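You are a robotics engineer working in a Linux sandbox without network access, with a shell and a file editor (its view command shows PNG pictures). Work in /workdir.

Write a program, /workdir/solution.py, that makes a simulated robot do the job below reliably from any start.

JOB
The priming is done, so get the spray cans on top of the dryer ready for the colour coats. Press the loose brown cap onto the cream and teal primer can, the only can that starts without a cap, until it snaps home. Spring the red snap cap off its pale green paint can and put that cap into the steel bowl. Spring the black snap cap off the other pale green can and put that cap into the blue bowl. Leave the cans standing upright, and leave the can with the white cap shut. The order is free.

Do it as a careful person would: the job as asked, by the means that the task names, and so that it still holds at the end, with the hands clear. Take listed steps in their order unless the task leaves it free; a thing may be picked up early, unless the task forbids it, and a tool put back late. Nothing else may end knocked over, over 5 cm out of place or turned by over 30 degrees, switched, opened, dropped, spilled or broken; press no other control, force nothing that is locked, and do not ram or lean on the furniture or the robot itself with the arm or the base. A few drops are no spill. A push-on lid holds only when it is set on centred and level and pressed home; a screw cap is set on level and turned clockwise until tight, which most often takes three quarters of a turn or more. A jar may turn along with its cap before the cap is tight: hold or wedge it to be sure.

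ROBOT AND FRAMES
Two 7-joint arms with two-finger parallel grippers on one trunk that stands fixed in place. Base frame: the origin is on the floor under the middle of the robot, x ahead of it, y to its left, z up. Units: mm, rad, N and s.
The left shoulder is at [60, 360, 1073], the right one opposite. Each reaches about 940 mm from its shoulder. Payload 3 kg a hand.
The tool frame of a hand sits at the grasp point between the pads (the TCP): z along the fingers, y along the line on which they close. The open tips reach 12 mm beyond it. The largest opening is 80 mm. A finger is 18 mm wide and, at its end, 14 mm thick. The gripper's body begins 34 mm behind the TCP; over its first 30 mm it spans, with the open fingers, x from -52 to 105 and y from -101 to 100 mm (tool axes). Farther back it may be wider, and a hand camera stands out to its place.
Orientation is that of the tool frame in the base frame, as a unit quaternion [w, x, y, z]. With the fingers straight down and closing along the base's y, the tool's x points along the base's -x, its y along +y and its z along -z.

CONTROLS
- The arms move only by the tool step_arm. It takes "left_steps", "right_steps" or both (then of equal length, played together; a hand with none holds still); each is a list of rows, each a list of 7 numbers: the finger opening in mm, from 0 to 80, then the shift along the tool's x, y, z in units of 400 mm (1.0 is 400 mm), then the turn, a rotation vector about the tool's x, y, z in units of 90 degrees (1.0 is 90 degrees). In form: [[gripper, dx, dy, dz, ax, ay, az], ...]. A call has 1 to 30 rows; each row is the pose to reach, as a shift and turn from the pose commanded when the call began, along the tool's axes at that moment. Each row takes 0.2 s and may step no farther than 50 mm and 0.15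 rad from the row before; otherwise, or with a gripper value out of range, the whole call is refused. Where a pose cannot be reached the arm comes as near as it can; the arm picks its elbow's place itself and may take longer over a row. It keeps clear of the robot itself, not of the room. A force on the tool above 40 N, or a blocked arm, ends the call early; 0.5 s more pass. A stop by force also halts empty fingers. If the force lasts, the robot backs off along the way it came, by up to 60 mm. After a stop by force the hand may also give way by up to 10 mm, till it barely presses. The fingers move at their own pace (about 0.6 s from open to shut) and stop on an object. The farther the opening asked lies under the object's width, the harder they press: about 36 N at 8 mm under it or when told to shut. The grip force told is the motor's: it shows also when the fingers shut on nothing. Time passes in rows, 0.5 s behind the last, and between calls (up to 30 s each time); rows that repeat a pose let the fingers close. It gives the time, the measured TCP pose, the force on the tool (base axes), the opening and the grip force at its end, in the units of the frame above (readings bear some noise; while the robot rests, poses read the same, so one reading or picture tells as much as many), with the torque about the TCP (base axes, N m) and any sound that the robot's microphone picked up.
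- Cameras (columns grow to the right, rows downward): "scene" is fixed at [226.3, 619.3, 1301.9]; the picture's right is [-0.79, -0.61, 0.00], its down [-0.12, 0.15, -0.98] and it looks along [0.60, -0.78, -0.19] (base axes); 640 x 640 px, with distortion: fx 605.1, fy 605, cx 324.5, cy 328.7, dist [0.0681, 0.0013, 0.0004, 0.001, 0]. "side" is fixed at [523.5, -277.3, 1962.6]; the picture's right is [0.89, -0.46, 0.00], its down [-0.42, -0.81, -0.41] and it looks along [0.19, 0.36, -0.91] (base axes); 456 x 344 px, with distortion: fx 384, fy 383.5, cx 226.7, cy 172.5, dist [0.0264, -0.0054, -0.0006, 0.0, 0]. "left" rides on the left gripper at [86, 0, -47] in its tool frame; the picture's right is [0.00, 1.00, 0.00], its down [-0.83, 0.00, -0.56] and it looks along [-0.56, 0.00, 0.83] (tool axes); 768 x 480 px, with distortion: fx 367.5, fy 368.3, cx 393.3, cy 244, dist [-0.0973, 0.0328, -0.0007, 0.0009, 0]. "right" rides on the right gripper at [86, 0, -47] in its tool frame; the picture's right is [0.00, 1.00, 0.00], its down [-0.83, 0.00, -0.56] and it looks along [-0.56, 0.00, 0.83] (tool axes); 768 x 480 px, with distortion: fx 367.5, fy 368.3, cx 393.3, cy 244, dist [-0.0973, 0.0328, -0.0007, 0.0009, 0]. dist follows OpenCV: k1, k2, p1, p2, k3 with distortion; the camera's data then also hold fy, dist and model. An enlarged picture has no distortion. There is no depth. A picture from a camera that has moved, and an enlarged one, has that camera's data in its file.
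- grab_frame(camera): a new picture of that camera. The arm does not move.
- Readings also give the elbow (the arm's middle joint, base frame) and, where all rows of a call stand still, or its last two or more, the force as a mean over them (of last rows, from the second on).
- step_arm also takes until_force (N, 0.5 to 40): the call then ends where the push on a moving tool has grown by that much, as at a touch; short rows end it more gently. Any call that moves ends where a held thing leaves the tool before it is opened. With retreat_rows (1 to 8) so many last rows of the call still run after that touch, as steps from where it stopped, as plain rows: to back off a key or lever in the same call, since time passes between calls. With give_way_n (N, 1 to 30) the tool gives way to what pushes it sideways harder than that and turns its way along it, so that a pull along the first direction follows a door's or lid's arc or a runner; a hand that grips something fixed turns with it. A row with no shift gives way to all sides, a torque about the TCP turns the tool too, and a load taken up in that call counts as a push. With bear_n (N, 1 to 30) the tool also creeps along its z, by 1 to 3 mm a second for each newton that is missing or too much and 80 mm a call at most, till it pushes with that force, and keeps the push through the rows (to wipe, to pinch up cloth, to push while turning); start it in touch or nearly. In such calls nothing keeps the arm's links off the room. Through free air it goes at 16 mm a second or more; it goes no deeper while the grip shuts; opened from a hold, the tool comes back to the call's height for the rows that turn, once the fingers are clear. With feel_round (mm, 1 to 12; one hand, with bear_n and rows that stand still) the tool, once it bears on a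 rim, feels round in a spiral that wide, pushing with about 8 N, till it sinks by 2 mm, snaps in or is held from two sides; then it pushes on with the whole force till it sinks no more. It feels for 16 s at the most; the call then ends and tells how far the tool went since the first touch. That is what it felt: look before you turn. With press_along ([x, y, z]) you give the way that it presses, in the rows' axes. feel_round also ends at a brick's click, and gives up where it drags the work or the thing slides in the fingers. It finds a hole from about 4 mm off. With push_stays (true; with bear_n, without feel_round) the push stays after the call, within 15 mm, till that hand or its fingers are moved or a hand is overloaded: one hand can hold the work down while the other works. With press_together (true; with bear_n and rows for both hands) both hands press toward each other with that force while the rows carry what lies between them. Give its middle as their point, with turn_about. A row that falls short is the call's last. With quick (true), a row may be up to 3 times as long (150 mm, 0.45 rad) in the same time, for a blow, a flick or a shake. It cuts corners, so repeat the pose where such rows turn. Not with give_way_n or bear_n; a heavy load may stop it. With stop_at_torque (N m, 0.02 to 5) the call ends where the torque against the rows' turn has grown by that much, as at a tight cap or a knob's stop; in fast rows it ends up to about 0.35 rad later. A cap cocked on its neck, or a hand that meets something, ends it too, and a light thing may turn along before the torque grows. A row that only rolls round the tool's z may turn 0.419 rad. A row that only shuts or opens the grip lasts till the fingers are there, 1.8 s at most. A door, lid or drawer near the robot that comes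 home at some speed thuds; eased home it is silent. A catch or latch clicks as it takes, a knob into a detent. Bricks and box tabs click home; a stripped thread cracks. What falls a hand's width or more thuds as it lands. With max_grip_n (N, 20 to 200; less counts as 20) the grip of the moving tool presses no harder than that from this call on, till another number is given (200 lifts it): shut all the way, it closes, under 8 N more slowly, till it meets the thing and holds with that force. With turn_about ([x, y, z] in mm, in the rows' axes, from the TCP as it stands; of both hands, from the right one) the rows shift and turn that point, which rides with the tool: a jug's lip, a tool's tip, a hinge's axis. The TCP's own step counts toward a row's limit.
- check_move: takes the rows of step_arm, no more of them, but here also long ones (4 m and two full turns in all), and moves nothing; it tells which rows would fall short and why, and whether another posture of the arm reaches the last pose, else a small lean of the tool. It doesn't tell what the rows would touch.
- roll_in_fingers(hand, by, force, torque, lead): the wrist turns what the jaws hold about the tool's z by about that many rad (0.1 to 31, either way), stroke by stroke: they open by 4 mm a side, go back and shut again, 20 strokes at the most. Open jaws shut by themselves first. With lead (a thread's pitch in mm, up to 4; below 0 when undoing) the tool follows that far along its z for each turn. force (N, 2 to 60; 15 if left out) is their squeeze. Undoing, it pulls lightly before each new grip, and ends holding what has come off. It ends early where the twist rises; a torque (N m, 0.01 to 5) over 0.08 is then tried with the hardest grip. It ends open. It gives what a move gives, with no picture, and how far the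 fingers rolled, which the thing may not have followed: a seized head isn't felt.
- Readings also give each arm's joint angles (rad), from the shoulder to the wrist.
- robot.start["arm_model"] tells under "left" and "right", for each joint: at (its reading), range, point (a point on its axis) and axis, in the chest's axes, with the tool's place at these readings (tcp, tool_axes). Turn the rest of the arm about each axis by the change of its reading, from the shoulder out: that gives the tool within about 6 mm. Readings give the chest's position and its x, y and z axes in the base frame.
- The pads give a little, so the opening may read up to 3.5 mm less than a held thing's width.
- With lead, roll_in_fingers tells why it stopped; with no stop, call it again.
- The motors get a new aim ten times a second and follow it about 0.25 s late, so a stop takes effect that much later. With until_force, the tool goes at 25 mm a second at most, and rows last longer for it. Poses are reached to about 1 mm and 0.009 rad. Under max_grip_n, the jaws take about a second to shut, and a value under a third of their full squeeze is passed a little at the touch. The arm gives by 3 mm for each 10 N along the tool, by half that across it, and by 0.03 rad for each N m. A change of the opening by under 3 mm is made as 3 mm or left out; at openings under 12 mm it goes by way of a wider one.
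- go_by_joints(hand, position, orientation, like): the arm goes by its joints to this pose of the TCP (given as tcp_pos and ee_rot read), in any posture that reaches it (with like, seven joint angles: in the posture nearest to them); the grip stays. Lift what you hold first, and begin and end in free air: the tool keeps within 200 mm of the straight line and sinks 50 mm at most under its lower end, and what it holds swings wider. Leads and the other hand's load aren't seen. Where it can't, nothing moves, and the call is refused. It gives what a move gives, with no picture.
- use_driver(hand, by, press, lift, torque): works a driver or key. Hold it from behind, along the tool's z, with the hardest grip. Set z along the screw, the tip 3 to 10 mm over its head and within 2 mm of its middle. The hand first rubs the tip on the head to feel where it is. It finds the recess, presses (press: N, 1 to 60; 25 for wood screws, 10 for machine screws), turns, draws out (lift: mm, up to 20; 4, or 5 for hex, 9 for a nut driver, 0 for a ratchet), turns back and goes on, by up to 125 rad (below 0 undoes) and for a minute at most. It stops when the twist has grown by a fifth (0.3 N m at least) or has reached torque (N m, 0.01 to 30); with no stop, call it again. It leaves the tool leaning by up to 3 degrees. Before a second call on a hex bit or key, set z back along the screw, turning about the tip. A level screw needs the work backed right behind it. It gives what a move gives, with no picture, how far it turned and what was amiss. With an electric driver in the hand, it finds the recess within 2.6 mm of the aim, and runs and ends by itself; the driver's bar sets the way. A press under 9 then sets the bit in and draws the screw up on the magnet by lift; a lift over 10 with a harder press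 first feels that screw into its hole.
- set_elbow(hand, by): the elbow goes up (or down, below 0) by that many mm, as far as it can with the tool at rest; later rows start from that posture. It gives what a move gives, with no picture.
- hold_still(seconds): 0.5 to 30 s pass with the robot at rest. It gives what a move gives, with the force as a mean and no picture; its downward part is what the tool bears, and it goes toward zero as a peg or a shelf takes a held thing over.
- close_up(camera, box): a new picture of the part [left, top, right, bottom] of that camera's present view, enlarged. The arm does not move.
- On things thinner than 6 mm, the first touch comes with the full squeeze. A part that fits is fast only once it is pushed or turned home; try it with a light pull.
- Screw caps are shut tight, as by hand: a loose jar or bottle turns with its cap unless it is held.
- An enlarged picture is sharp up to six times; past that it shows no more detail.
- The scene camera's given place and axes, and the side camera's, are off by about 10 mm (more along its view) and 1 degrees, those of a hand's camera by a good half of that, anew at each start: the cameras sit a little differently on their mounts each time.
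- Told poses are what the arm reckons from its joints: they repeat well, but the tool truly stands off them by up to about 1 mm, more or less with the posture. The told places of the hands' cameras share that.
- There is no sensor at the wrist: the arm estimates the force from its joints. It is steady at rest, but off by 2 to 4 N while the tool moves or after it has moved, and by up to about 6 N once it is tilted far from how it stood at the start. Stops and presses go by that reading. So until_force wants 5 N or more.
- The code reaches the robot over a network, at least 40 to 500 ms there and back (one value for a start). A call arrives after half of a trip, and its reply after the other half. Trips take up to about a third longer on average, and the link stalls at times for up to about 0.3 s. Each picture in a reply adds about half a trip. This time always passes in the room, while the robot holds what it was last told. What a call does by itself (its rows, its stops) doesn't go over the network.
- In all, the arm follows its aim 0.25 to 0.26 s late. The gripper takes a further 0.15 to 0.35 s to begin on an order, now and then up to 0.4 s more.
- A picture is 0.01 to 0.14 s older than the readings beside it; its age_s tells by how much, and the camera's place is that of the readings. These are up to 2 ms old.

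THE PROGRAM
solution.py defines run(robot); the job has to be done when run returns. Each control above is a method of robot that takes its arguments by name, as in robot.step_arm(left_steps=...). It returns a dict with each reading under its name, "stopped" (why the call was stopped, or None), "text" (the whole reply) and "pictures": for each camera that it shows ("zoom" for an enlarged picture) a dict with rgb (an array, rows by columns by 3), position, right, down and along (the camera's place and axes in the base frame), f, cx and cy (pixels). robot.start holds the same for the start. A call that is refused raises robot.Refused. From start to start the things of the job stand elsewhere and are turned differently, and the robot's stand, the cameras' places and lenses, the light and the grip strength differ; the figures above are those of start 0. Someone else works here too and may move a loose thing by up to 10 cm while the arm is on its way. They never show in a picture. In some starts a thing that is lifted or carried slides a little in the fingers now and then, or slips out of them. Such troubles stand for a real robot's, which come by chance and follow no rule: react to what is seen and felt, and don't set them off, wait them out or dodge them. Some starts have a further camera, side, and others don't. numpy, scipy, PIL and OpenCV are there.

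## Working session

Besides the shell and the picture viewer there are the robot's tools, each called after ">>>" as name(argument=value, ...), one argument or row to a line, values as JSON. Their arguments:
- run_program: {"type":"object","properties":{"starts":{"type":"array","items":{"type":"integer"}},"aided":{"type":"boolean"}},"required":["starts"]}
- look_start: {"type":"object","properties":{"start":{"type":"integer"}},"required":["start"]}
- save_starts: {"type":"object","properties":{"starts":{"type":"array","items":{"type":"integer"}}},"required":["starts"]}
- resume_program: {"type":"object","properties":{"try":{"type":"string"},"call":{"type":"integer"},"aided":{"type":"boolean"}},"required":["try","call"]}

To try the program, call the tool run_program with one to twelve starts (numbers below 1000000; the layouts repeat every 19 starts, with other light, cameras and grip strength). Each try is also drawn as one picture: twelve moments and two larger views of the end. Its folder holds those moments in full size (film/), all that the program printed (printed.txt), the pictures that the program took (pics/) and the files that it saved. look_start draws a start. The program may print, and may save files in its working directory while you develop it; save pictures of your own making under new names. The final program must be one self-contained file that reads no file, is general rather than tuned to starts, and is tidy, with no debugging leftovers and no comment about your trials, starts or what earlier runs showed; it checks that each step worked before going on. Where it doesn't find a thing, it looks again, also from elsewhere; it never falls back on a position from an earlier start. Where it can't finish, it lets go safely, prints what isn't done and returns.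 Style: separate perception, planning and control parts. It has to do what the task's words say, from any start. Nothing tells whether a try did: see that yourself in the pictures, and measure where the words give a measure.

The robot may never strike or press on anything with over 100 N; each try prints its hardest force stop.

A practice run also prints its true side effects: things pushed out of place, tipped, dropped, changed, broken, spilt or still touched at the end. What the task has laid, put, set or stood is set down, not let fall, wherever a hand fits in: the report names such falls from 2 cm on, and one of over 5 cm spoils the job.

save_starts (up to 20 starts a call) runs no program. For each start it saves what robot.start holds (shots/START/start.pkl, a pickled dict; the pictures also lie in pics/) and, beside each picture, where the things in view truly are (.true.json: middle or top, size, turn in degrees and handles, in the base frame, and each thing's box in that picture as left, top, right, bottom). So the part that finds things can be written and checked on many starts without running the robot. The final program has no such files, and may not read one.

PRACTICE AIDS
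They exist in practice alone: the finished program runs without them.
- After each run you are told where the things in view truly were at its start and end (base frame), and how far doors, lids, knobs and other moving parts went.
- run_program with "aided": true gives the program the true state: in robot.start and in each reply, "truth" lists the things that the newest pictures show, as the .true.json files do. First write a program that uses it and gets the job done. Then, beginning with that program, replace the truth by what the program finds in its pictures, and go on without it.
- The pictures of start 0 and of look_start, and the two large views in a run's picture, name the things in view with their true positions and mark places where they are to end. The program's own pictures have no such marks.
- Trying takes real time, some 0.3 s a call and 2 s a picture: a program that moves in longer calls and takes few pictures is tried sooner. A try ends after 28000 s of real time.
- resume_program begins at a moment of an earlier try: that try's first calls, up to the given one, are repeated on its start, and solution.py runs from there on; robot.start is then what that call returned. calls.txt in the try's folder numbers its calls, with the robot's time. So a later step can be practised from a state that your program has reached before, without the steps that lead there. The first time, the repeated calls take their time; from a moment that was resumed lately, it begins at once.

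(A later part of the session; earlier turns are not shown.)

>>> run_program(
  starts=[1008,1012,1013,1004,1000,1001],
)

```text
start 1008: the program ran to its end; ended at 471 s after 238 calls; force stops 0; side effects: none; picture: runs/021_start1008/film.png
truly, at the start (base frame, mm): primer can middle [492.0, 110.0, 1007.0], turned 159.0 degrees; red paint can middle [496.0, -186.0, 1023.0], turned 120.0 degrees; red paint can cap middle [496.0, -186.0, 1116.0], turned 120.0 degrees; dog food bowl middle [708.0, -238.0, 935.0], turned 62.0 degrees; black paint can middle [531.0, -73.0, 1007.0], turned 24.0 degrees; black paint can cap middle [531.0, -73.0, 1084.0], turned 24.0 degrees; dog water bowl middle [892.0, 49.0, 938.0], turned -75.0 degrees; bleach jug middle [759.0, 379.0, 1090.0], turned -55.0 degrees; seal conditioner can cap middle [840.0, 200.0, 1091.0], turned 0.0 degrees; fabric rinse bottle cap middle [485.0, 520.0, 1146.0], turned -48.0 degrees; white pressing cloth middle [636.0, 398.0, 995.0], its own corners [[605.0, 239.0, 937.0], [702.0, 389.0, 970.0], [715.0, 544.0, 971.0], [494.0, 466.0, 971.0]], 51% lying open; primer can cap middle [510.0, 210.0, 934.0], turned 0.0 degrees; stain spray middle [590.0, 520.0, 1083.0], turned -110.0 degrees; fabric rinse bottle middle [485.0, 520.0, 1069.0], turned -48.0 degrees; seal conditioner can middle [840.0, 200.0, 1010.0], turned 0.0 degrees; softener bottle middle [885.0, 385.0, 1105.0], turned -60.0 degrees
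truly, at the end (base frame, mm): primer can middle [491.0, 111.0, 1007.0], turned 159.0 degrees; red paint can middle [496.0, -187.0, 1023.0], turned 119.0 degrees; red paint can cap middle [706.0, -215.0, 938.0], turned 78.0 degrees; dog food bowl middle [708.0, -238.0, 935.0], turned 61.0 degrees; black paint can middle [531.0, -73.0, 1007.0], turned 25.0 degrees; black paint can cap middle [907.0, 43.0, 938.0], turned -174.0 degrees; dog water bowl middle [892.0, 49.0, 938.0], turned -75.0 degrees; primer can cap middle [491.0, 111.0, 1084.0], turned -115.0 degrees; fabric rinse bottle cap middle [485.0, 520.0, 1146.0], turned -48.0 degrees
truly, parts that move: dryer door turns from 0 (shut) to 130 (open) degrees: 0 at the start, 0 to 0 on the way, 0 at the end; dryer timer turns from 0 (shut) to 150 (open) degrees: 0 at the start, 0 to 0 on the way, 0 at the end; dryer heat dial turns from 0 (shut) to 100 (open) degrees: 50 at the start, 50 to 50 on the way, 50 at the end; dryer start button slides from 0 (shut) to 4 (open) mm: -0 at the start, -0 to -0 on the way, -0 at the end; washer start button slides from 0 (shut) to 4 (open) mm: -0 at the start, -0 to -0 on the way, -0 at the end; washer power button slides from 0 (shut) to 4 (open) mm: -0 at the start, -0 to -0 on the way, -0 at the end
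The job is done.

start 1012: the program ran to its end; ended at 474 s after 254 calls; force stops 0; side effects: none; picture: runs/021_start1012/film.png
truly, at the start (base frame, mm): primer can middle [712.0, 182.0, 1007.0], turned -84.0 degrees; red paint can middle [599.0, -89.0, 1023.0], turned 112.0 degrees; red paint can cap middle [599.0, -89.0, 1116.0], turned 112.0 degrees; dog food bowl middle [925.0, -227.0, 935.0], turned 50.0 degrees; black paint can middle [753.0, -139.0, 1007.0], turned 92.0 degrees; black paint can cap middle [753.0, -139.0, 1084.0], turned 92.0 degrees; dog water bowl middle [836.0, 9.0, 938.0], turned -81.0 degrees; fabric rinse bottle cap middle [585.0, 520.0, 1146.0], turned -48.0 degrees; stain spray trigger middle [701.0, 550.0, 1150.0], turned to -0.0 degrees (shut 0.0, open 20.0); primer can cap middle [610.0, 210.0, 934.0], turned 0.0 degrees; fabric rinse bottle middle [585.0, 520.0, 1069.0], turned -48.0 degrees; white pressing cloth middle [736.0, 398.0, 995.0], its own corners [[705.0, 239.0, 937.0], [802.0, 389.0, 970.0], [815.0, 544.0, 971.0], [594.0, 466.0, 971.0]], 51% lying open; stain spray middle [690.0, 520.0, 1083.0], turned -110.0 degrees; bleach jug middle [859.0, 379.0, 1090.0], turned -55.0 degrees; seal conditioner can cap middle [940.0, 200.0, 1091.0], turned 0.0 degrees
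truly, at the end (base frame, mm): primer can middle [712.0, 183.0, 1007.0], turned -84.0 degrees; red paint can middle [595.0, -80.0, 1023.0], turned 110.0 degrees; red paint can cap middle [900.0, -243.0, 938.0], turned 49.0 degrees; dog food bowl middle [925.0, -227.0, 935.0], turned 50.0 degrees; black paint can middle [753.0, -139.0, 1007.0], turned 92.0 degrees; black paint can cap middle [833.0, 5.0, 938.0], turned 69.0 degrees; dog water bowl middle [836.0, 9.0, 938.0], turned -81.0 degrees
truly, parts that move: stain spray trigger turns from 0 (shut) to 20 (open) degrees: -0 at the start, -0 to -0 on the way, -0 at the end; dryer door turns from 0 (shut) to 130 (open) degrees: 0 at the start, 0 to 0 on the way, 0 at the end; dryer heat dial turns from 0 (shut) to 100 (open) degrees: 50 at the start, 50 to 50 on the way, 50 at the end; dryer timer turns from 0 (shut) to 150 (open) degrees: 0 at the start, 0 to 0 on the way, 0 at the end; dryer start button slides from 0 (shut) to 4 (open) mm: -0 at the start, -0 to -0 on the way, -0 at the end; washer start button slides from 0 (shut) to 4 (open) mm: -0 at the start, -0 to -0 on the way, -0 at the end; washer power button slides from 0 (shut) to 4 (open) mm: -0 at the start, -0 to -0 on the way, -0 at the end
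The job is done.

start 1013: the program ran to its end; ended at 598 s after 315 calls; force stops 0; side effects: none; picture: runs/021_start1013/film.png
truly, at the start (base frame, mm): primer can middle [679.0, 146.0, 1007.0], turned -73.0 degrees; red paint can middle [648.0, -109.0, 1023.0], turned -162.0 degrees; red paint can cap middle [648.0, -109.0, 1116.0], turned -162.0 degrees; dog food bowl middle [862.0, -200.0, 935.0], turned -88.0 degrees; black paint can middle [577.0, 72.0, 1007.0], turned 133.0 degrees; black paint can cap middle [577.0, 72.0, 1084.0], turned 133.0 degrees; dog water bowl middle [923.0, 35.0, 938.0], turned 83.0 degrees; fabric rinse bottle cap middle [535.0, 520.0, 1146.0], turned -48.0 degrees; primer can cap middle [560.0, 210.0, 934.0], turned 0.0 degrees; stain spray trigger middle [651.0, 550.0, 1150.0], turned to -0.0 degrees (shut 0.0, open 20.0); bleach jug middle [809.0, 379.0, 1090.0], turned -55.0 degrees; white pressing cloth middle [686.0, 398.0, 995.0], its own corners [[655.0, 239.0, 937.0], [752.0, 389.0, 970.0], [765.0, 544.0, 971.0], [544.0, 466.0, 971.0]], 51% lying open; seal conditioner can cap middle [890.0, 200.0, 1091.0], turned 0.0 degrees; stain spray middle [640.0, 520.0, 1083.0], turned -110.0 degrees; fabric rinse bottle middle [535.0, 520.0, 1069.0], turned -48.0 degrees; seal conditioner can middle [890.0, 200.0, 1010.0], turned 0.0 degrees
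truly, at the end (base frame, mm): primer can middle [677.0, 146.0, 1007.0], turned -73.0 degrees; red paint can middle [648.0, -110.0, 1023.0], turned -162.0 degrees; red paint can cap middle [857.0, -211.0, 938.0], turned 92.0 degrees; dog food bowl middle [862.0, -200.0, 935.0], turned -88.0 degrees; black paint can middle [579.0, 71.0, 1007.0], turned 133.0 degrees; black paint can cap middle [900.0, 40.0, 938.0], turned -55.0 degrees; dog water bowl middle [923.0, 35.0, 938.0], turned 83.0 degrees
truly, parts that move: stain spray trigger turns from 0 (shut) to 20 (open) degrees: -0 at the start, -0 to -0 on the way, -0 at the end; dryer door turns from 0 (shut) to 130 (open) degrees: 0 at the start, 0 to 0 on the way, 0 at the end; dryer timer turns from 0 (shut) to 150 (open) degrees: 0 at the start, 0 to 0 on the way, 0 at the end; dryer heat dial turns from 0 (shut) to 100 (open) degrees: 50 at the start, 50 to 50 on the way, 50 at the end; dryer start button slides from 0 (shut) to 4 (open) mm: -0 at the start, -0 to -0 on the way, -0 at the end; washer start button slides from 0 (shut) to 4 (open) mm: -0 at the start, -0 to -0 on the way, -0 at the end; washer power button slides from 0 (shut) to 4 (open) mm: -0 at the start, -0 to -0 on the way, -0 at the end
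The job is done.

start 1004: the program ran to its end; ended at 471 s after 292 calls; force stops 0; side effects: none; picture: runs/021_start1004/film.png
truly, at the start (base frame, mm): primer can middle [760.0, 145.0, 1007.0], turned -2.0 degrees; red paint can middle [636.0, -105.0, 1023.0], turned -92.0 degrees; red paint can cap middle [636.0, -105.0, 1116.0], turned -92.0 degrees; dog food bowl middle [943.0, -249.0, 935.0], turned 11.0 degrees; black paint can middle [654.0, 26.0, 1007.0], turned -44.0 degrees; black paint can cap middle [654.0, 26.0, 1084.0], turned -44.0 degrees; dog water bowl middle [914.0, 0.0, 938.0], turned -80.0 degrees; fabric rinse bottle cap middle [635.0, 470.0, 1146.0], turned -48.0 degrees
truly, at the end (base frame, mm): primer can middle [760.0, 145.0, 1007.0], turned -2.0 degrees; red paint can middle [636.0, -109.0, 1023.0], turned -92.0 degrees; red paint can cap middle [934.0, -252.0, 938.0], turned 104.0 degrees; dog food bowl middle [943.0, -249.0, 935.0], turned 11.0 degrees; black paint can middle [641.0, 48.0, 1007.0], turned -45.0 degrees; black paint can cap middle [884.0, -23.0, 945.0], turned -50.0 degrees; dog water bowl middle [915.0, 0.0, 938.0], turned -80.0 degrees
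truly, parts that move: dryer door turns from 0 (shut) to 130 (open) degrees: 0 at the start, 0 to 0 on the way, 0 at the end; dryer heat dial turns from 0 (shut) to 100 (open) degrees: 50 at the start, 50 to 50 on the way, 50 at the end; washer start button slides from 0 (shut) to 4 (open) mm: -0 at the start, -0 to -0 on the way, -0 at the end; dryer start button slides from 0 (shut) to 4 (open) mm: -0 at the start, -0 to -0 on the way, -0 at the end; dryer timer turns from 0 (shut) to 150 (open) degrees: 0 at the start, 0 to 0 on the way, 0 at the end; washer power button slides from 0 (shut) to 4 (open) mm: -0 at the start, -0 to -0 on the way, -0 at the end
The job is done.

start 1000: the program ran to its end; ended at 441 s after 256 calls; force stops 0; side effects: none; picture: runs/021_start1000/film.png
truly, at the start (base frame, mm): primer can middle [807.0, 162.0, 1007.0], turned -112.0 degrees; red paint can middle [623.0, -52.0, 1023.0], turned -109.0 degrees; red paint can cap middle [623.0, -52.0, 1116.0], turned -109.0 degrees; dog food bowl middle [964.0, -270.0, 935.0], turned -44.0 degrees; black paint can middle [622.0, 109.0, 1007.0], turned 142.0 degrees; black paint can cap middle [622.0, 109.0, 1084.0], turned 142.0 degrees; dog water bowl middle [831.0, -45.0, 938.0], turned 85.0 degrees; fabric rinse bottle cap middle [585.0, 520.0, 1146.0], turned -48.0 degrees; stain spray trigger middle [701.0, 550.0, 1150.0], turned to -0.0 degrees (shut 0.0, open 20.0); primer can cap middle [610.0, 210.0, 934.0], turned 0.0 degrees; fabric rinse bottle middle [585.0, 520.0, 1069.0], turned -48.0 degrees; stain spray middle [690.0, 520.0, 1083.0], turned -110.0 degrees
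truly, at the end (base frame, mm): primer can middle [807.0, 162.0, 1007.0], turned -112.0 degrees; red paint can middle [623.0, -52.0, 1023.0], turned -110.0 degrees; red paint can cap middle [949.0, -270.0, 938.0], turned -162.0 degrees; dog food bowl middle [964.0, -270.0, 935.0], turned -44.0 degrees; black paint can middle [622.0, 110.0, 1007.0], turned 141.0 degrees; black paint can cap middle [827.0, -43.0, 938.0], turned -133.0 degrees; dog water bowl middle [831.0, -45.0, 938.0], turned 85.0 degrees
truly, parts that move: stain spray trigger turns from 0 (shut) to 20 (open) degrees: -0 at the start, -0 to -0 on the way, -0 at the end; dryer door turns from 0 (shut) to 130 (open) degrees: 0 at the start, 0 to 0 on the way, 0 at the end; dryer timer turns from 0 (shut) to 150 (open) degrees: 0 at the start, 0 to 0 on the way, 0 at the end; dryer heat dial turns from 0 (shut) to 100 (open) degrees: 50 at the start, 50 to 50 on the way, 50 at the end; dryer start button slides from 0 (shut) to 4 (open) mm: -0 at the start, -0 to -0 on the way, -0 at the end; washer start button slides from 0 (shut) to 4 (open) mm: -0 at the start, -0 to -0 on the way, -0 at the end; washer power button slides from 0 (shut) to 4 (open) mm: -0 at the start, -0 to -0 on the way, -0 at the end
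The job is done.

start 1001: the program ran to its end; ended at 608 s after 292 calls; force stops 0; side effects: none; picture: runs/021_start1001/film.png
truly, at the start (base frame, mm): primer can middle [752.0, 187.0, 1007.0], turned -28.0 degrees; red paint can middle [661.0, 5.0, 1023.0], turned 160.0 degrees; red paint can cap middle [661.0, 5.0, 1116.0], turned 160.0 degrees; dog food bowl middle [606.0, -275.0, 935.0], turned -67.0 degrees; black paint can middle [524.0, 11.0, 1007.0], turned 64.0 degrees; black paint can cap middle [524.0, 11.0, 1084.0], turned 64.0 degrees; dog water bowl middle [891.0, 23.0, 938.0], turned 8.0 degrees; bleach jug middle [759.0, 379.0, 1090.0], turned -55.0 degrees; seal conditioner can cap middle [840.0, 200.0, 1091.0], turned 0.0 degrees; stain spray trigger middle [601.0, 550.0, 1150.0], turned to -0.0 degrees (shut 0.0, open 20.0); fabric rinse bottle cap middle [485.0, 520.0, 1146.0], turned -48.0 degrees; white pressing cloth middle [636.0, 398.0, 995.0], its own corners [[605.0, 239.0, 937.0], [702.0, 389.0, 970.0], [715.0, 544.0, 971.0], [494.0, 466.0, 971.0]], 51% lying open; stain spray middle [590.0, 520.0, 1083.0], turned -110.0 degrees; softener bottle middle [885.0, 385.0, 1105.0], turned -60.0 degrees; primer can cap middle [510.0, 210.0, 934.0], turned 0.0 degrees; fabric rinse bottle middle [485.0, 520.0, 1069.0], turned -48.0 degrees
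truly, at the end (base frame, mm): primer can middle [752.0, 187.0, 1007.0], turned -28.0 degrees; red paint can middle [659.0, 4.0, 1023.0], turned 160.0 degrees; red paint can cap middle [606.0, -275.0, 938.0], turned 175.0 degrees; dog food bowl middle [606.0, -275.0, 935.0], turned -67.0 degrees; black paint can middle [524.0, 9.0, 1007.0], turned 64.0 degrees; black paint can cap middle [877.0, 15.0, 938.0], turned -78.0 degrees; dog water bowl middle [891.0, 23.0, 938.0], turned 8.0 degrees
truly, parts that move: stain spray trigger turns from 0 (shut) to 20 (open) degrees: -0 at the start, -0 to -0 on the way, -0 at the end; dryer timer turns from 0 (shut) to 150 (open) degrees: 0 at the start, 0 to 0 on the way, 0 at the end; dryer heat dial turns from 0 (shut) to 100 (open) degrees: 50 at the start, 50 to 50 on the way, 50 at the end; dryer start button slides from 0 (shut) to 4 (open) mm: -0 at the start, -0 to -0 on the way, -0 at the end; dryer door turns from 0 (shut) to 130 (open) degrees: 0 at the start, 0 to 0 on the way, 0 at the end; washer start button slides from 0 (shut) to 4 (open) mm: -0 at the start, -0 to -0 on the way, -0 at the end; washer power button slides from 0 (shut) to 4 (open) mm: -0 at the start, -0 to -0 on the way, -0 at the end
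The job is done.
```

View /workdir/runs/021_start1004/film.png

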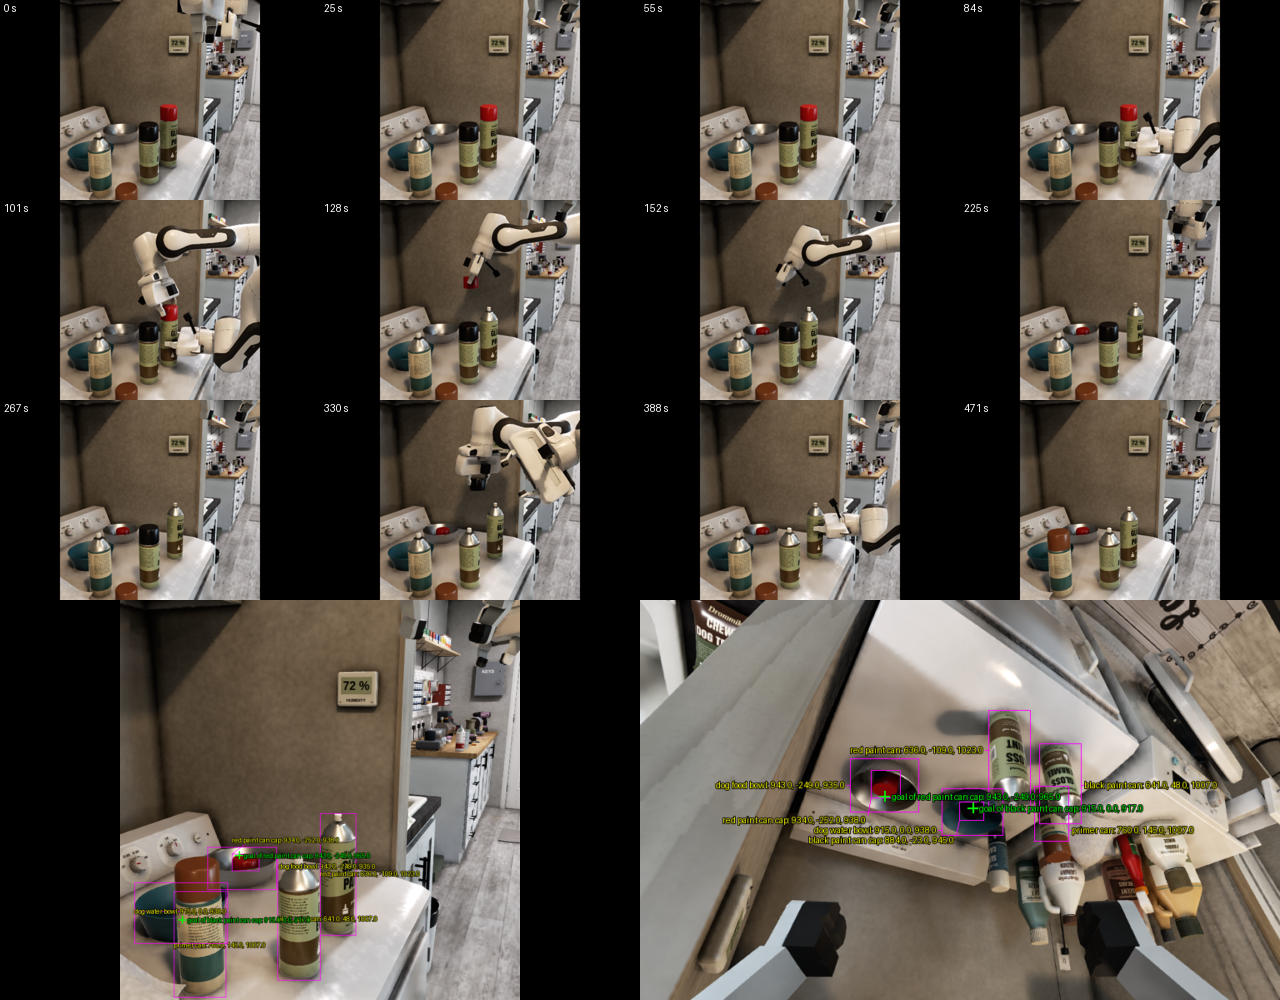

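```bash
cd /workdir && ls runs/021_start1004 runs/021_start1004/film; tail -5 runs/021_start1004/calls.txt; for d in runs/021_*; do echo $d; cat $d/printed.txt; done
```

```text
runs/021_start1004:
calls.txt
film
film.png
pics
printed.txt
solution.py

runs/021_start1004/film:
00_0s.png
01_25s.png
02_55s.png
03_84s.png
04_101s.png
05_128s.png
06_152s.png
07_225s.png
08_267s.png
09_330s.png
10_388s.png
11_471s.png
287 468.2 s go_by_joints
288 469.3 s hold_still
289 469.3 s grab_frame
290 470.4 s hold_still
291 470.5 s grab_frame
runs/021_start1000
The job is done.
runs/021_start1001
The job is done.
runs/021_start1004
The job is done.
runs/021_start1008
The job is done.
runs/021_start1012
The job is done.
runs/021_start1013
The job is done.
```

>>> run_program(
  starts=[1002,1003,1005,1006,1007,1009,1010],
)

```text
start 1002: the program ran to its end; ended at 371 s after 220 calls; force stops 0; side effects: none; picture: runs/022_start1002/film.png
truly, at the start (base frame, mm): primer can middle [776.0, 234.0, 1007.0], turned -72.0 degrees; red paint can middle [579.0, -10.0, 1023.0], turned -37.0 degrees; red paint can cap middle [579.0, -10.0, 1116.0], turned -37.0 degrees; dog food bowl middle [761.0, -156.0, 935.0], turned -57.0 degrees; black paint can middle [587.0, 135.0, 1007.0], turned 136.0 degrees; black paint can cap middle [587.0, 135.0, 1084.0], turned 136.0 degrees; dog water bowl middle [743.0, 76.0, 938.0], turned -3.0 degrees; fabric rinse bottle cap middle [535.0, 570.0, 1146.0], turned -48.0 degrees; stain spray trigger middle [651.0, 600.0, 1150.0], turned to -0.0 degrees (shut 0.0, open 20.0); stain spray middle [640.0, 570.0, 1083.0], turned -110.0 degrees; fabric rinse bottle middle [535.0, 570.0, 1069.0], turned -48.0 degrees;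 white pressing cloth middle [686.0, 448.0, 995.0], its own corners [[655.0, 289.0, 937.0], [752.0, 439.0, 970.0], [765.0, 594.0, 971.0], [544.0, 516.0, 971.0]], 51% lying open; bleach jug middle [809.0, 429.0, 1090.0], turned -55.0 degrees; laundry detergent jug cap middle [600.0, 700.0, 1239.0], turned -48.0 degrees; primer can cap middle [560.0, 260.0, 934.0], turned 0.0 degrees; seal conditioner can cap middle [890.0, 250.0, 1091.0], turned 0.0 degrees
truly, at the end (base frame, mm): primer can middle [776.0, 234.0, 1007.0], turned -72.0 degrees; red paint can middle [578.0, -10.0, 1023.0], turned -37.0 degrees; red paint can cap middle [762.0, -158.0, 938.0], turned 9.0 degrees; dog food bowl middle [761.0, -156.0, 935.0], turned -57.0 degrees; black paint can middle [587.0, 134.0, 1007.0], turned 136.0 degrees; black paint can cap middle [742.0, 75.0, 938.0], turned -173.0 degrees; dog water bowl middle [743.0, 76.0, 938.0], turned -3.0 degrees
truly, parts that move: stain spray trigger turns from 0 (shut) to 20 (open) degrees: -0 at the start, -0 to -0 on the way, -0 at the end; dryer door turns from 0 (shut) to 130 (open) degrees: 0 at the start, 0 to 0 on the way, 0 at the end; washer start button slides from 0 (shut) to 4 (open) mm: -0 at the start, -0 to -0 on the way, -0 at the end; dryer heat dial turns from 0 (shut) to 100 (open) degrees: 50 at the start, 50 to 50 on the way, 50 at the end; dryer start button slides from 0 (shut) to 4 (open) mm: -0 at the start, -0 to -0 on the way, -0 at the end; dryer timer turns from 0 (shut) to 150 (open) degrees: 0 at the start, 0 to 0 on the way, 0 at the end; washer power button slides from 0 (shut) to 4 (open) mm: -0 at the start, -0 to -0 on the way, -0 at the end
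The job is done.

start 1003: the program ran to its end; ended at 355 s after 211 calls; force stops 0; side effects: none; picture: runs/022_start1003/film.png
truly, at the start (base frame, mm): primer can middle [897.0, 192.0, 1007.0], turned -28.0 degrees; red paint can middle [669.0, -262.0, 1023.0], turned -97.0 degrees; red paint can cap middle [669.0, -262.0, 1116.0], turned -97.0 degrees; dog food bowl middle [853.0, -220.0, 935.0], turned 175.0 degrees; black paint can middle [636.0, 34.0, 1007.0], turned -12.0 degrees; black paint can cap middle [636.0, 34.0, 1084.0], turned -12.0 degrees; dog water bowl middle [814.0, -6.0, 938.0], turned -93.0 degrees; fabric rinse bottle cap middle [635.0, 520.0, 1146.0], turned -48.0 degrees; primer can cap middle [660.0, 210.0, 934.0], turned 0.0 degrees
truly, at the end (base frame, mm): primer can middle [897.0, 192.0, 1007.0], turned -27.0 degrees; red paint can middle [668.0, -263.0, 1023.0], turned -96.0 degrees; red paint can cap middle [853.0, -219.0, 938.0], turned -115.0 degrees; dog food bowl middle [853.0, -220.0, 935.0], turned 175.0 degrees; black paint can middle [635.0, 34.0, 1007.0], turned -12.0 degrees; black paint can cap middle [809.0, -17.0, 938.0], turned -31.0 degrees; dog water bowl middle [814.0, -6.0, 938.0], turned -92.0 degrees
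truly, parts that move: dryer door turns from 0 (shut) to 130 (open) degrees: 0 at the start, 0 to 0 on the way, 0 at the end; dryer heat dial turns from 0 (shut) to 100 (open) degrees: 50 at the start, 50 to 50 on the way, 50 at the end; dryer start button slides from 0 (shut) to 4 (open) mm: -0 at the start, -0 to -0 on the way, -0 at the end; dryer timer turns from 0 (shut) to 150 (open) degrees: 0 at the start, 0 to 0 on the way, 0 at the end; washer start button slides from 0 (shut) to 4 (open) mm: -0 at the start, -0 to -0 on the way, -0 at the end; washer power button slides from 0 (shut) to 4 (open) mm: -0 at the start, -0 to -0 on the way, -0 at the end
The job is done.

start 1005: the program ran to its end; ended at 386 s after 222 calls; force stops 0; side effects: none; picture: runs/022_start1005/film.png
truly, at the start (base frame, mm): primer can middle [772.0, 131.0, 1007.0], turned 14.0 degrees; red paint can middle [624.0, -316.0, 1023.0], turned 104.0 degrees; red paint can cap middle [624.0, -316.0, 1116.0], turned 104.0 degrees; dog food bowl middle [816.0, -289.0, 935.0], turned -59.0 degrees; black paint can middle [561.0, 11.0, 1007.0], turned -127.0 degrees; black paint can cap middle [561.0, 11.0, 1084.0], turned -127.0 degrees; dog water bowl middle [862.0, -17.0, 938.0], turned -174.0 degrees; fabric rinse bottle cap middle [535.0, 470.0, 1146.0], turned -48.0 degrees; stain spray trigger middle [651.0, 500.0, 1150.0], turned to -0.0 degrees (shut 0.0, open 20.0); bleach jug middle [809.0, 329.0, 1090.0], turned -55.0 degrees; white pressing cloth middle [686.0, 348.0, 995.0], its own corners [[655.0, 189.0, 937.0], [752.0, 339.0, 970.0], [765.0, 494.0, 971.0], [544.0, 416.0, 971.0]], 51% lying open; stain spray middle [640.0, 470.0, 1083.0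], turned -110.0 degrees; primer can cap middle [560.0, 160.0, 934.0], turned 0.0 degrees; seal conditioner can cap middle [890.0, 150.0, 1091.0], turned 0.0 degrees; fabric rinse bottle middle [535.0, 470.0, 1069.0], turned -48.0 degrees; softener bottle middle [935.0, 335.0, 1105.0], turned -60.0 degrees
truly, at the end (base frame, mm): primer can middle [772.0, 131.0, 1007.0], turned 14.0 degrees; red paint can middle [624.0, -317.0, 1023.0], turned 103.0 degrees; red paint can cap middle [816.0, -288.0, 938.0], turned 75.0 degrees; dog food bowl middle [816.0, -289.0, 935.0], turned -58.0 degrees; black paint can middle [561.0, 11.0, 1007.0], turned -128.0 degrees; black paint can cap middle [851.0, -23.0, 938.0], turned 68.0 degrees; dog water bowl middle [862.0, -17.0, 938.0], turned -174.0 degrees
truly, parts that move: stain spray trigger turns from 0 (shut) to 20 (open) degrees: -0 at the start, -0 to -0 on the way, -0 at the end; dryer door turns from 0 (shut) to 130 (open) degrees: 0 at the start, 0 to 0 on the way, 0 at the end; dryer start button slides from 0 (shut) to 4 (open) mm: -0 at the start, -0 to -0 on the way, -0 at the end; dryer heat dial turns from 0 (shut) to 100 (open) degrees: 50 at the start, 50 to 50 on the way, 50 at the end; dryer timer turns from 0 (shut) to 150 (open) degrees: 0 at the start, 0 to 0 on the way, 0 at the end; washer start button slides from 0 (shut) to 4 (open) mm: -0 at the start, -0 to -0 on the way, -0 at the end; washer power button slides from 0 (shut) to 4 (open) mm: -0 at the start, -0 to -0 on the way, -0 at the end
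The job is done.

start 1006: the program ran to its end; ended at 464 s after 267 calls; force stops 0; side effects: none; picture: runs/022_start1006/film.png
truly, at the start (base frame, mm): primer can middle [693.0, 132.0, 1007.0], turned -7.0 degrees; red paint can middle [664.0, -287.0, 1023.0], turned 108.0 degrees; red paint can cap middle [664.0, -287.0, 1116.0], turned 108.0 degrees; dog food bowl middle [846.0, -223.0, 935.0], turned -112.0 degrees; black paint can middle [738.0, 28.0, 1007.0], turned 178.0 degrees; black paint can cap middle [738.0, 28.0, 1084.0], turned 178.0 degrees; dog water bowl middle [880.0, 80.0, 938.0], turned 0.0 degrees; primer can cap middle [660.0, 260.0, 934.0], turned 0.0 degrees; fabric rinse bottle cap middle [635.0, 570.0, 1146.0], turned -48.0 degrees; white pressing cloth middle [786.0, 448.0, 995.0], its own corners [[755.0, 289.0, 937.0], [852.0, 439.0, 970.0], [865.0, 594.0, 971.0], [644.0, 516.0, 971.0]], 51% lying open; fabric rinse bottle middle [635.0, 570.0, 1069.0], turned -48.0 degrees; stain spray middle [740.0, 570.0, 1083.0], turned -110.0 degrees; bleach jug middle [909.0, 429.0, 1090.0], turned -55.0 degrees; seal conditioner can cap middle [990.0, 250.0, 1091.0], turned 0.0 degrees
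truly, at the end (base frame, mm): primer can middle [694.0, 133.0, 1007.0], turned -5.0 degrees; red paint can middle [664.0, -287.0, 1023.0], turned 108.0 degrees; red paint can cap middle [832.0, -212.0, 938.0], turned 166.0 degrees; dog food bowl middle [846.0, -223.0, 935.0], turned -112.0 degrees; black paint can middle [738.0, 28.0, 1007.0], turned 179.0 degrees; black paint can cap middle [874.0, 95.0, 938.0], turned -131.0 degrees; dog water bowl middle [880.0, 80.0, 938.0], turned 0.0 degrees
truly, parts that move: dryer door turns from 0 (shut) to 130 (open) degrees: 0 at the start, 0 to 0 on the way, 0 at the end; dryer start button slides from 0 (shut) to 4 (open) mm: -0 at the start, -0 to -0 on the way, -0 at the end; dryer heat dial turns from 0 (shut) to 100 (open) degrees: 50 at the start, 50 to 50 on the way, 50 at the end; dryer timer turns from 0 (shut) to 150 (open) degrees: 0 at the start, 0 to 0 on the way, 0 at the end; washer start button slides from 0 (shut) to 4 (open) mm: -0 at the start, -0 to -0 on the way, -0 at the end; washer power button slides from 0 (shut) to 4 (open) mm: -0 at the start, -0 to -0 on the way, -0 at the end
The job is done.

start 1007: the program ran to its end; ended at 515 s after 258 calls; force stops 0; side effects: none; picture: runs/022_start1007/film.png
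truly, at the start (base frame, mm): primer can middle [874.0, 192.0, 1007.0], turned -128.0 degrees; red paint can middle [695.0, -215.0, 1023.0], turned 121.0 degrees; red paint can cap middle [695.0, -215.0, 1116.0], turned 121.0 degrees; dog food bowl middle [952.0, -229.0, 935.0], turned 121.0 degrees; black paint can middle [669.0, -1.0, 1007.0], turned -93.0 degrees; black paint can cap middle [669.0, -1.0, 1084.0], turned -93.0 degrees; dog water bowl middle [834.0, 5.0, 938.0], turned 88.0 degrees
truly, at the end (base frame, mm): primer can middle [879.0, 195.0, 1007.0], turned -131.0 degrees; red paint can middle [696.0, -216.0, 1023.0], turned 122.0 degrees; red paint can cap middle [939.0, -228.0, 938.0], turned 156.0 degrees; dog food bowl middle [952.0, -229.0, 935.0], turned 121.0 degrees; black paint can middle [669.0, -2.0, 1007.0], turned -93.0 degrees; black paint can cap middle [830.0, 11.0, 938.0], turned -123.0 degrees; dog water bowl middle [834.0, 5.0, 938.0], turned 88.0 degrees
truly, parts that move: washer start button slides from 0 (shut) to 4 (open) mm: -0 at the start, -0 to -0 on the way, -0 at the end; dryer door turns from 0 (shut) to 130 (open) degrees: 0 at the start, 0 to 0 on the way, 0 at the end; stain spray trigger turns from 0 (shut) to 20 (open) degrees: -0 at the start, -0 to -0 on the way, -0 at the end; dryer timer turns from 0 (shut) to 150 (open) degrees: 0 at the start, 0 to 0 on the way, 0 at the end; dryer heat dial turns from 0 (shut) to 100 (open) degrees: 50 at the start, 50 to 50 on the way, 50 at the end; dryer start button slides from 0 (shut) to 4 (open) mm: -0 at the start, -0 to -0 on the way, -0 at the end; washer power button slides from 0 (shut) to 4 (open) mm: -0 at the start, -0 to -0 on the way, -0 at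 the end
The job is done.

start 1009: the program ran to its end; ended at 557 s after 316 calls; force stops 0; side effects: none; picture: runs/022_start1009/film.png
truly, at the start (base frame, mm): primer can middle [642.0, 85.0, 1007.0], turned 84.0 degrees; red paint can middle [490.0, -436.0, 1023.0], turned -18.0 degrees; red paint can cap middle [490.0, -436.0, 1116.0], turned -18.0 degrees; dog food bowl middle [886.0, -256.0, 935.0], turned 89.0 degrees; black paint can middle [587.0, -32.0, 1007.0], turned 74.0 degrees; black paint can cap middle [587.0, -32.0, 1084.0], turned 74.0 degrees; dog water bowl middle [730.0, -70.0, 938.0], turned 0.0 degrees; fabric rinse bottle cap middle [485.0, 420.0, 1146.0], turned -48.0 degrees; primer can cap middle [510.0, 110.0, 934.0], turned 0.0 degrees; seal conditioner can cap middle [840.0, 100.0, 1091.0], turned 0.0 degrees; stain spray trigger middle [601.0, 450.0, 1150.0], turned to -0.0 degrees (shut 0.0, open 20.0)
truly, at the end (base frame, mm): primer can middle [643.0, 85.0, 1007.0], turned 84.0 degrees; red paint can middle [479.0, -400.0, 1023.0], turned -17.0 degrees; red paint can cap middle [886.0, -257.0, 938.0], turned 85.0 degrees; dog food bowl middle [886.0, -256.0, 935.0], turned 89.0 degrees; black paint can middle [587.0, -32.0, 1007.0], turned 74.0 degrees; black paint can cap middle [747.0, -93.0, 938.0], turned -82.0 degrees; dog water bowl middle [730.0, -70.0, 938.0], turned 0.0 degrees; fabric rinse bottle cap middle [485.0, 420.0, 1146.0], turned -48.0 degrees
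truly, parts that move: stain spray trigger turns from 0 (shut) to 20 (open) degrees: -0 at the start, -0 to -0 on the way, -0 at the end; dryer door turns from 0 (shut) to 130 (open) degrees: 0 at the start, 0 to 0 on the way, 0 at the end; washer start button slides from 0 (shut) to 4 (open) mm: -0 at the start, -0 to -0 on the way, -0 at the end; dryer timer turns from 0 (shut) to 150 (open) degrees: 0 at the start, 0 to 0 on the way, 0 at the end; dryer heat dial turns from 0 (shut) to 100 (open) degrees: 50 at the start, 50 to 50 on the way, 50 at the end; dryer start button slides from 0 (shut) to 4 (open) mm: -0 at the start, -0 to -0 on the way, -0 at the end; washer power button slides from 0 (shut) to 4 (open) mm: -0 at the start, -0 to -0 on the way, -0 at the end
Trouble: the black can's cap slipped out of the right hand.
The job is done.

start 1010: the program ran to its end; ended at 445 s after 275 calls; force stops 0; side effects: none; picture: runs/022_start1010/film.png
truly, at the start (base frame, mm): primer can middle [805.0, 171.0, 1007.0], turned 105.0 degrees; red paint can middle [695.0, -256.0, 1023.0], turned 94.0 degrees; red paint can cap middle [695.0, -256.0, 1116.0], turned 94.0 degrees; dog food bowl middle [935.0, -233.0, 935.0], turned 52.0 degrees; black paint can middle [692.0, -70.0, 1007.0], turned 63.0 degrees; black paint can cap middle [692.0, -70.0, 1084.0], turned 63.0 degrees; dog water bowl middle [880.0, 30.0, 938.0], turned 0.0 degrees; fabric rinse bottle cap middle [635.0, 520.0, 1146.0], turned -48.0 degrees
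truly, at the end (base frame, mm): primer can middle [805.0, 171.0, 1007.0], turned 105.0 degrees; red paint can middle [696.0, -256.0, 1023.0], turned 93.0 degrees; red paint can cap middle [924.0, -235.0, 938.0], turned 150.0 degrees; dog food bowl middle [935.0, -233.0, 935.0], turned 52.0 degrees; black paint can middle [691.0, -70.0, 1007.0], turned 64.0 degrees; black paint can cap middle [899.0, 19.0, 938.0], turned -92.0 degrees; dog water bowl middle [880.0, 30.0, 938.0], turned 0.0 degrees
truly, parts that move: stain spray trigger turns from 0 (shut) to 20 (open) degrees: -0 at the start, -0 to -0 on the way, -0 at the end; dryer door turns from 0 (shut) to 130 (open) degrees: 0 at the start, 0 to 0 on the way, 0 at the end; washer start button slides from 0 (shut) to 4 (open) mm: -0 at the start, -0 to -0 on the way, -0 at the end; dryer heat dial turns from 0 (shut) to 100 (open) degrees: 50 at the start, 50 to 50 on the way, 50 at the end; dryer start button slides from 0 (shut) to 4 (open) mm: -0 at the start, -0 to -0 on the way, -0 at the end; dryer timer turns from 0 (shut) to 150 (open) degrees: 0 at the start, 0 to 0 on the way, 0 at the end; washer power button slides from 0 (shut) to 4 (open) mm: -0 at the start, -0 to -0 on the way, -0 at the end
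The job is done.
```

```bash
cd /workdir && cmp solution.py runs/022_start1010/solution.py && echo same && cat > /tmp/ends.py <<'E'
import sys,glob,cv2,numpy as np
ims=[]
for d in sys.argv[2:]:
    f=sorted(glob.glob(d+'/film/*.png'))[-1]
    im=cv2.imread(f); h,w=im.shape[:2]
    im=im[int(h*0.42):,:int(w*0.85)]
    im=cv2.resize(im,(480,328),interpolation=cv2.INTER_AREA)
    cv2.putText(im,d.split('start')[-1],(4,18),0,0.6,(0,255,255),2); ims.append(im)
while len(ims)%4: ims.append(ims[0]*0)
cv2.imwrite(sys.argv[1],np.vstack([np.hstack(ims[i:i+4]) for i in range(0,len(ims),4)]))
E
python /tmp/ends.py /tmp/ends1.png runs/021_* runs/022_*
```

```text
same
```

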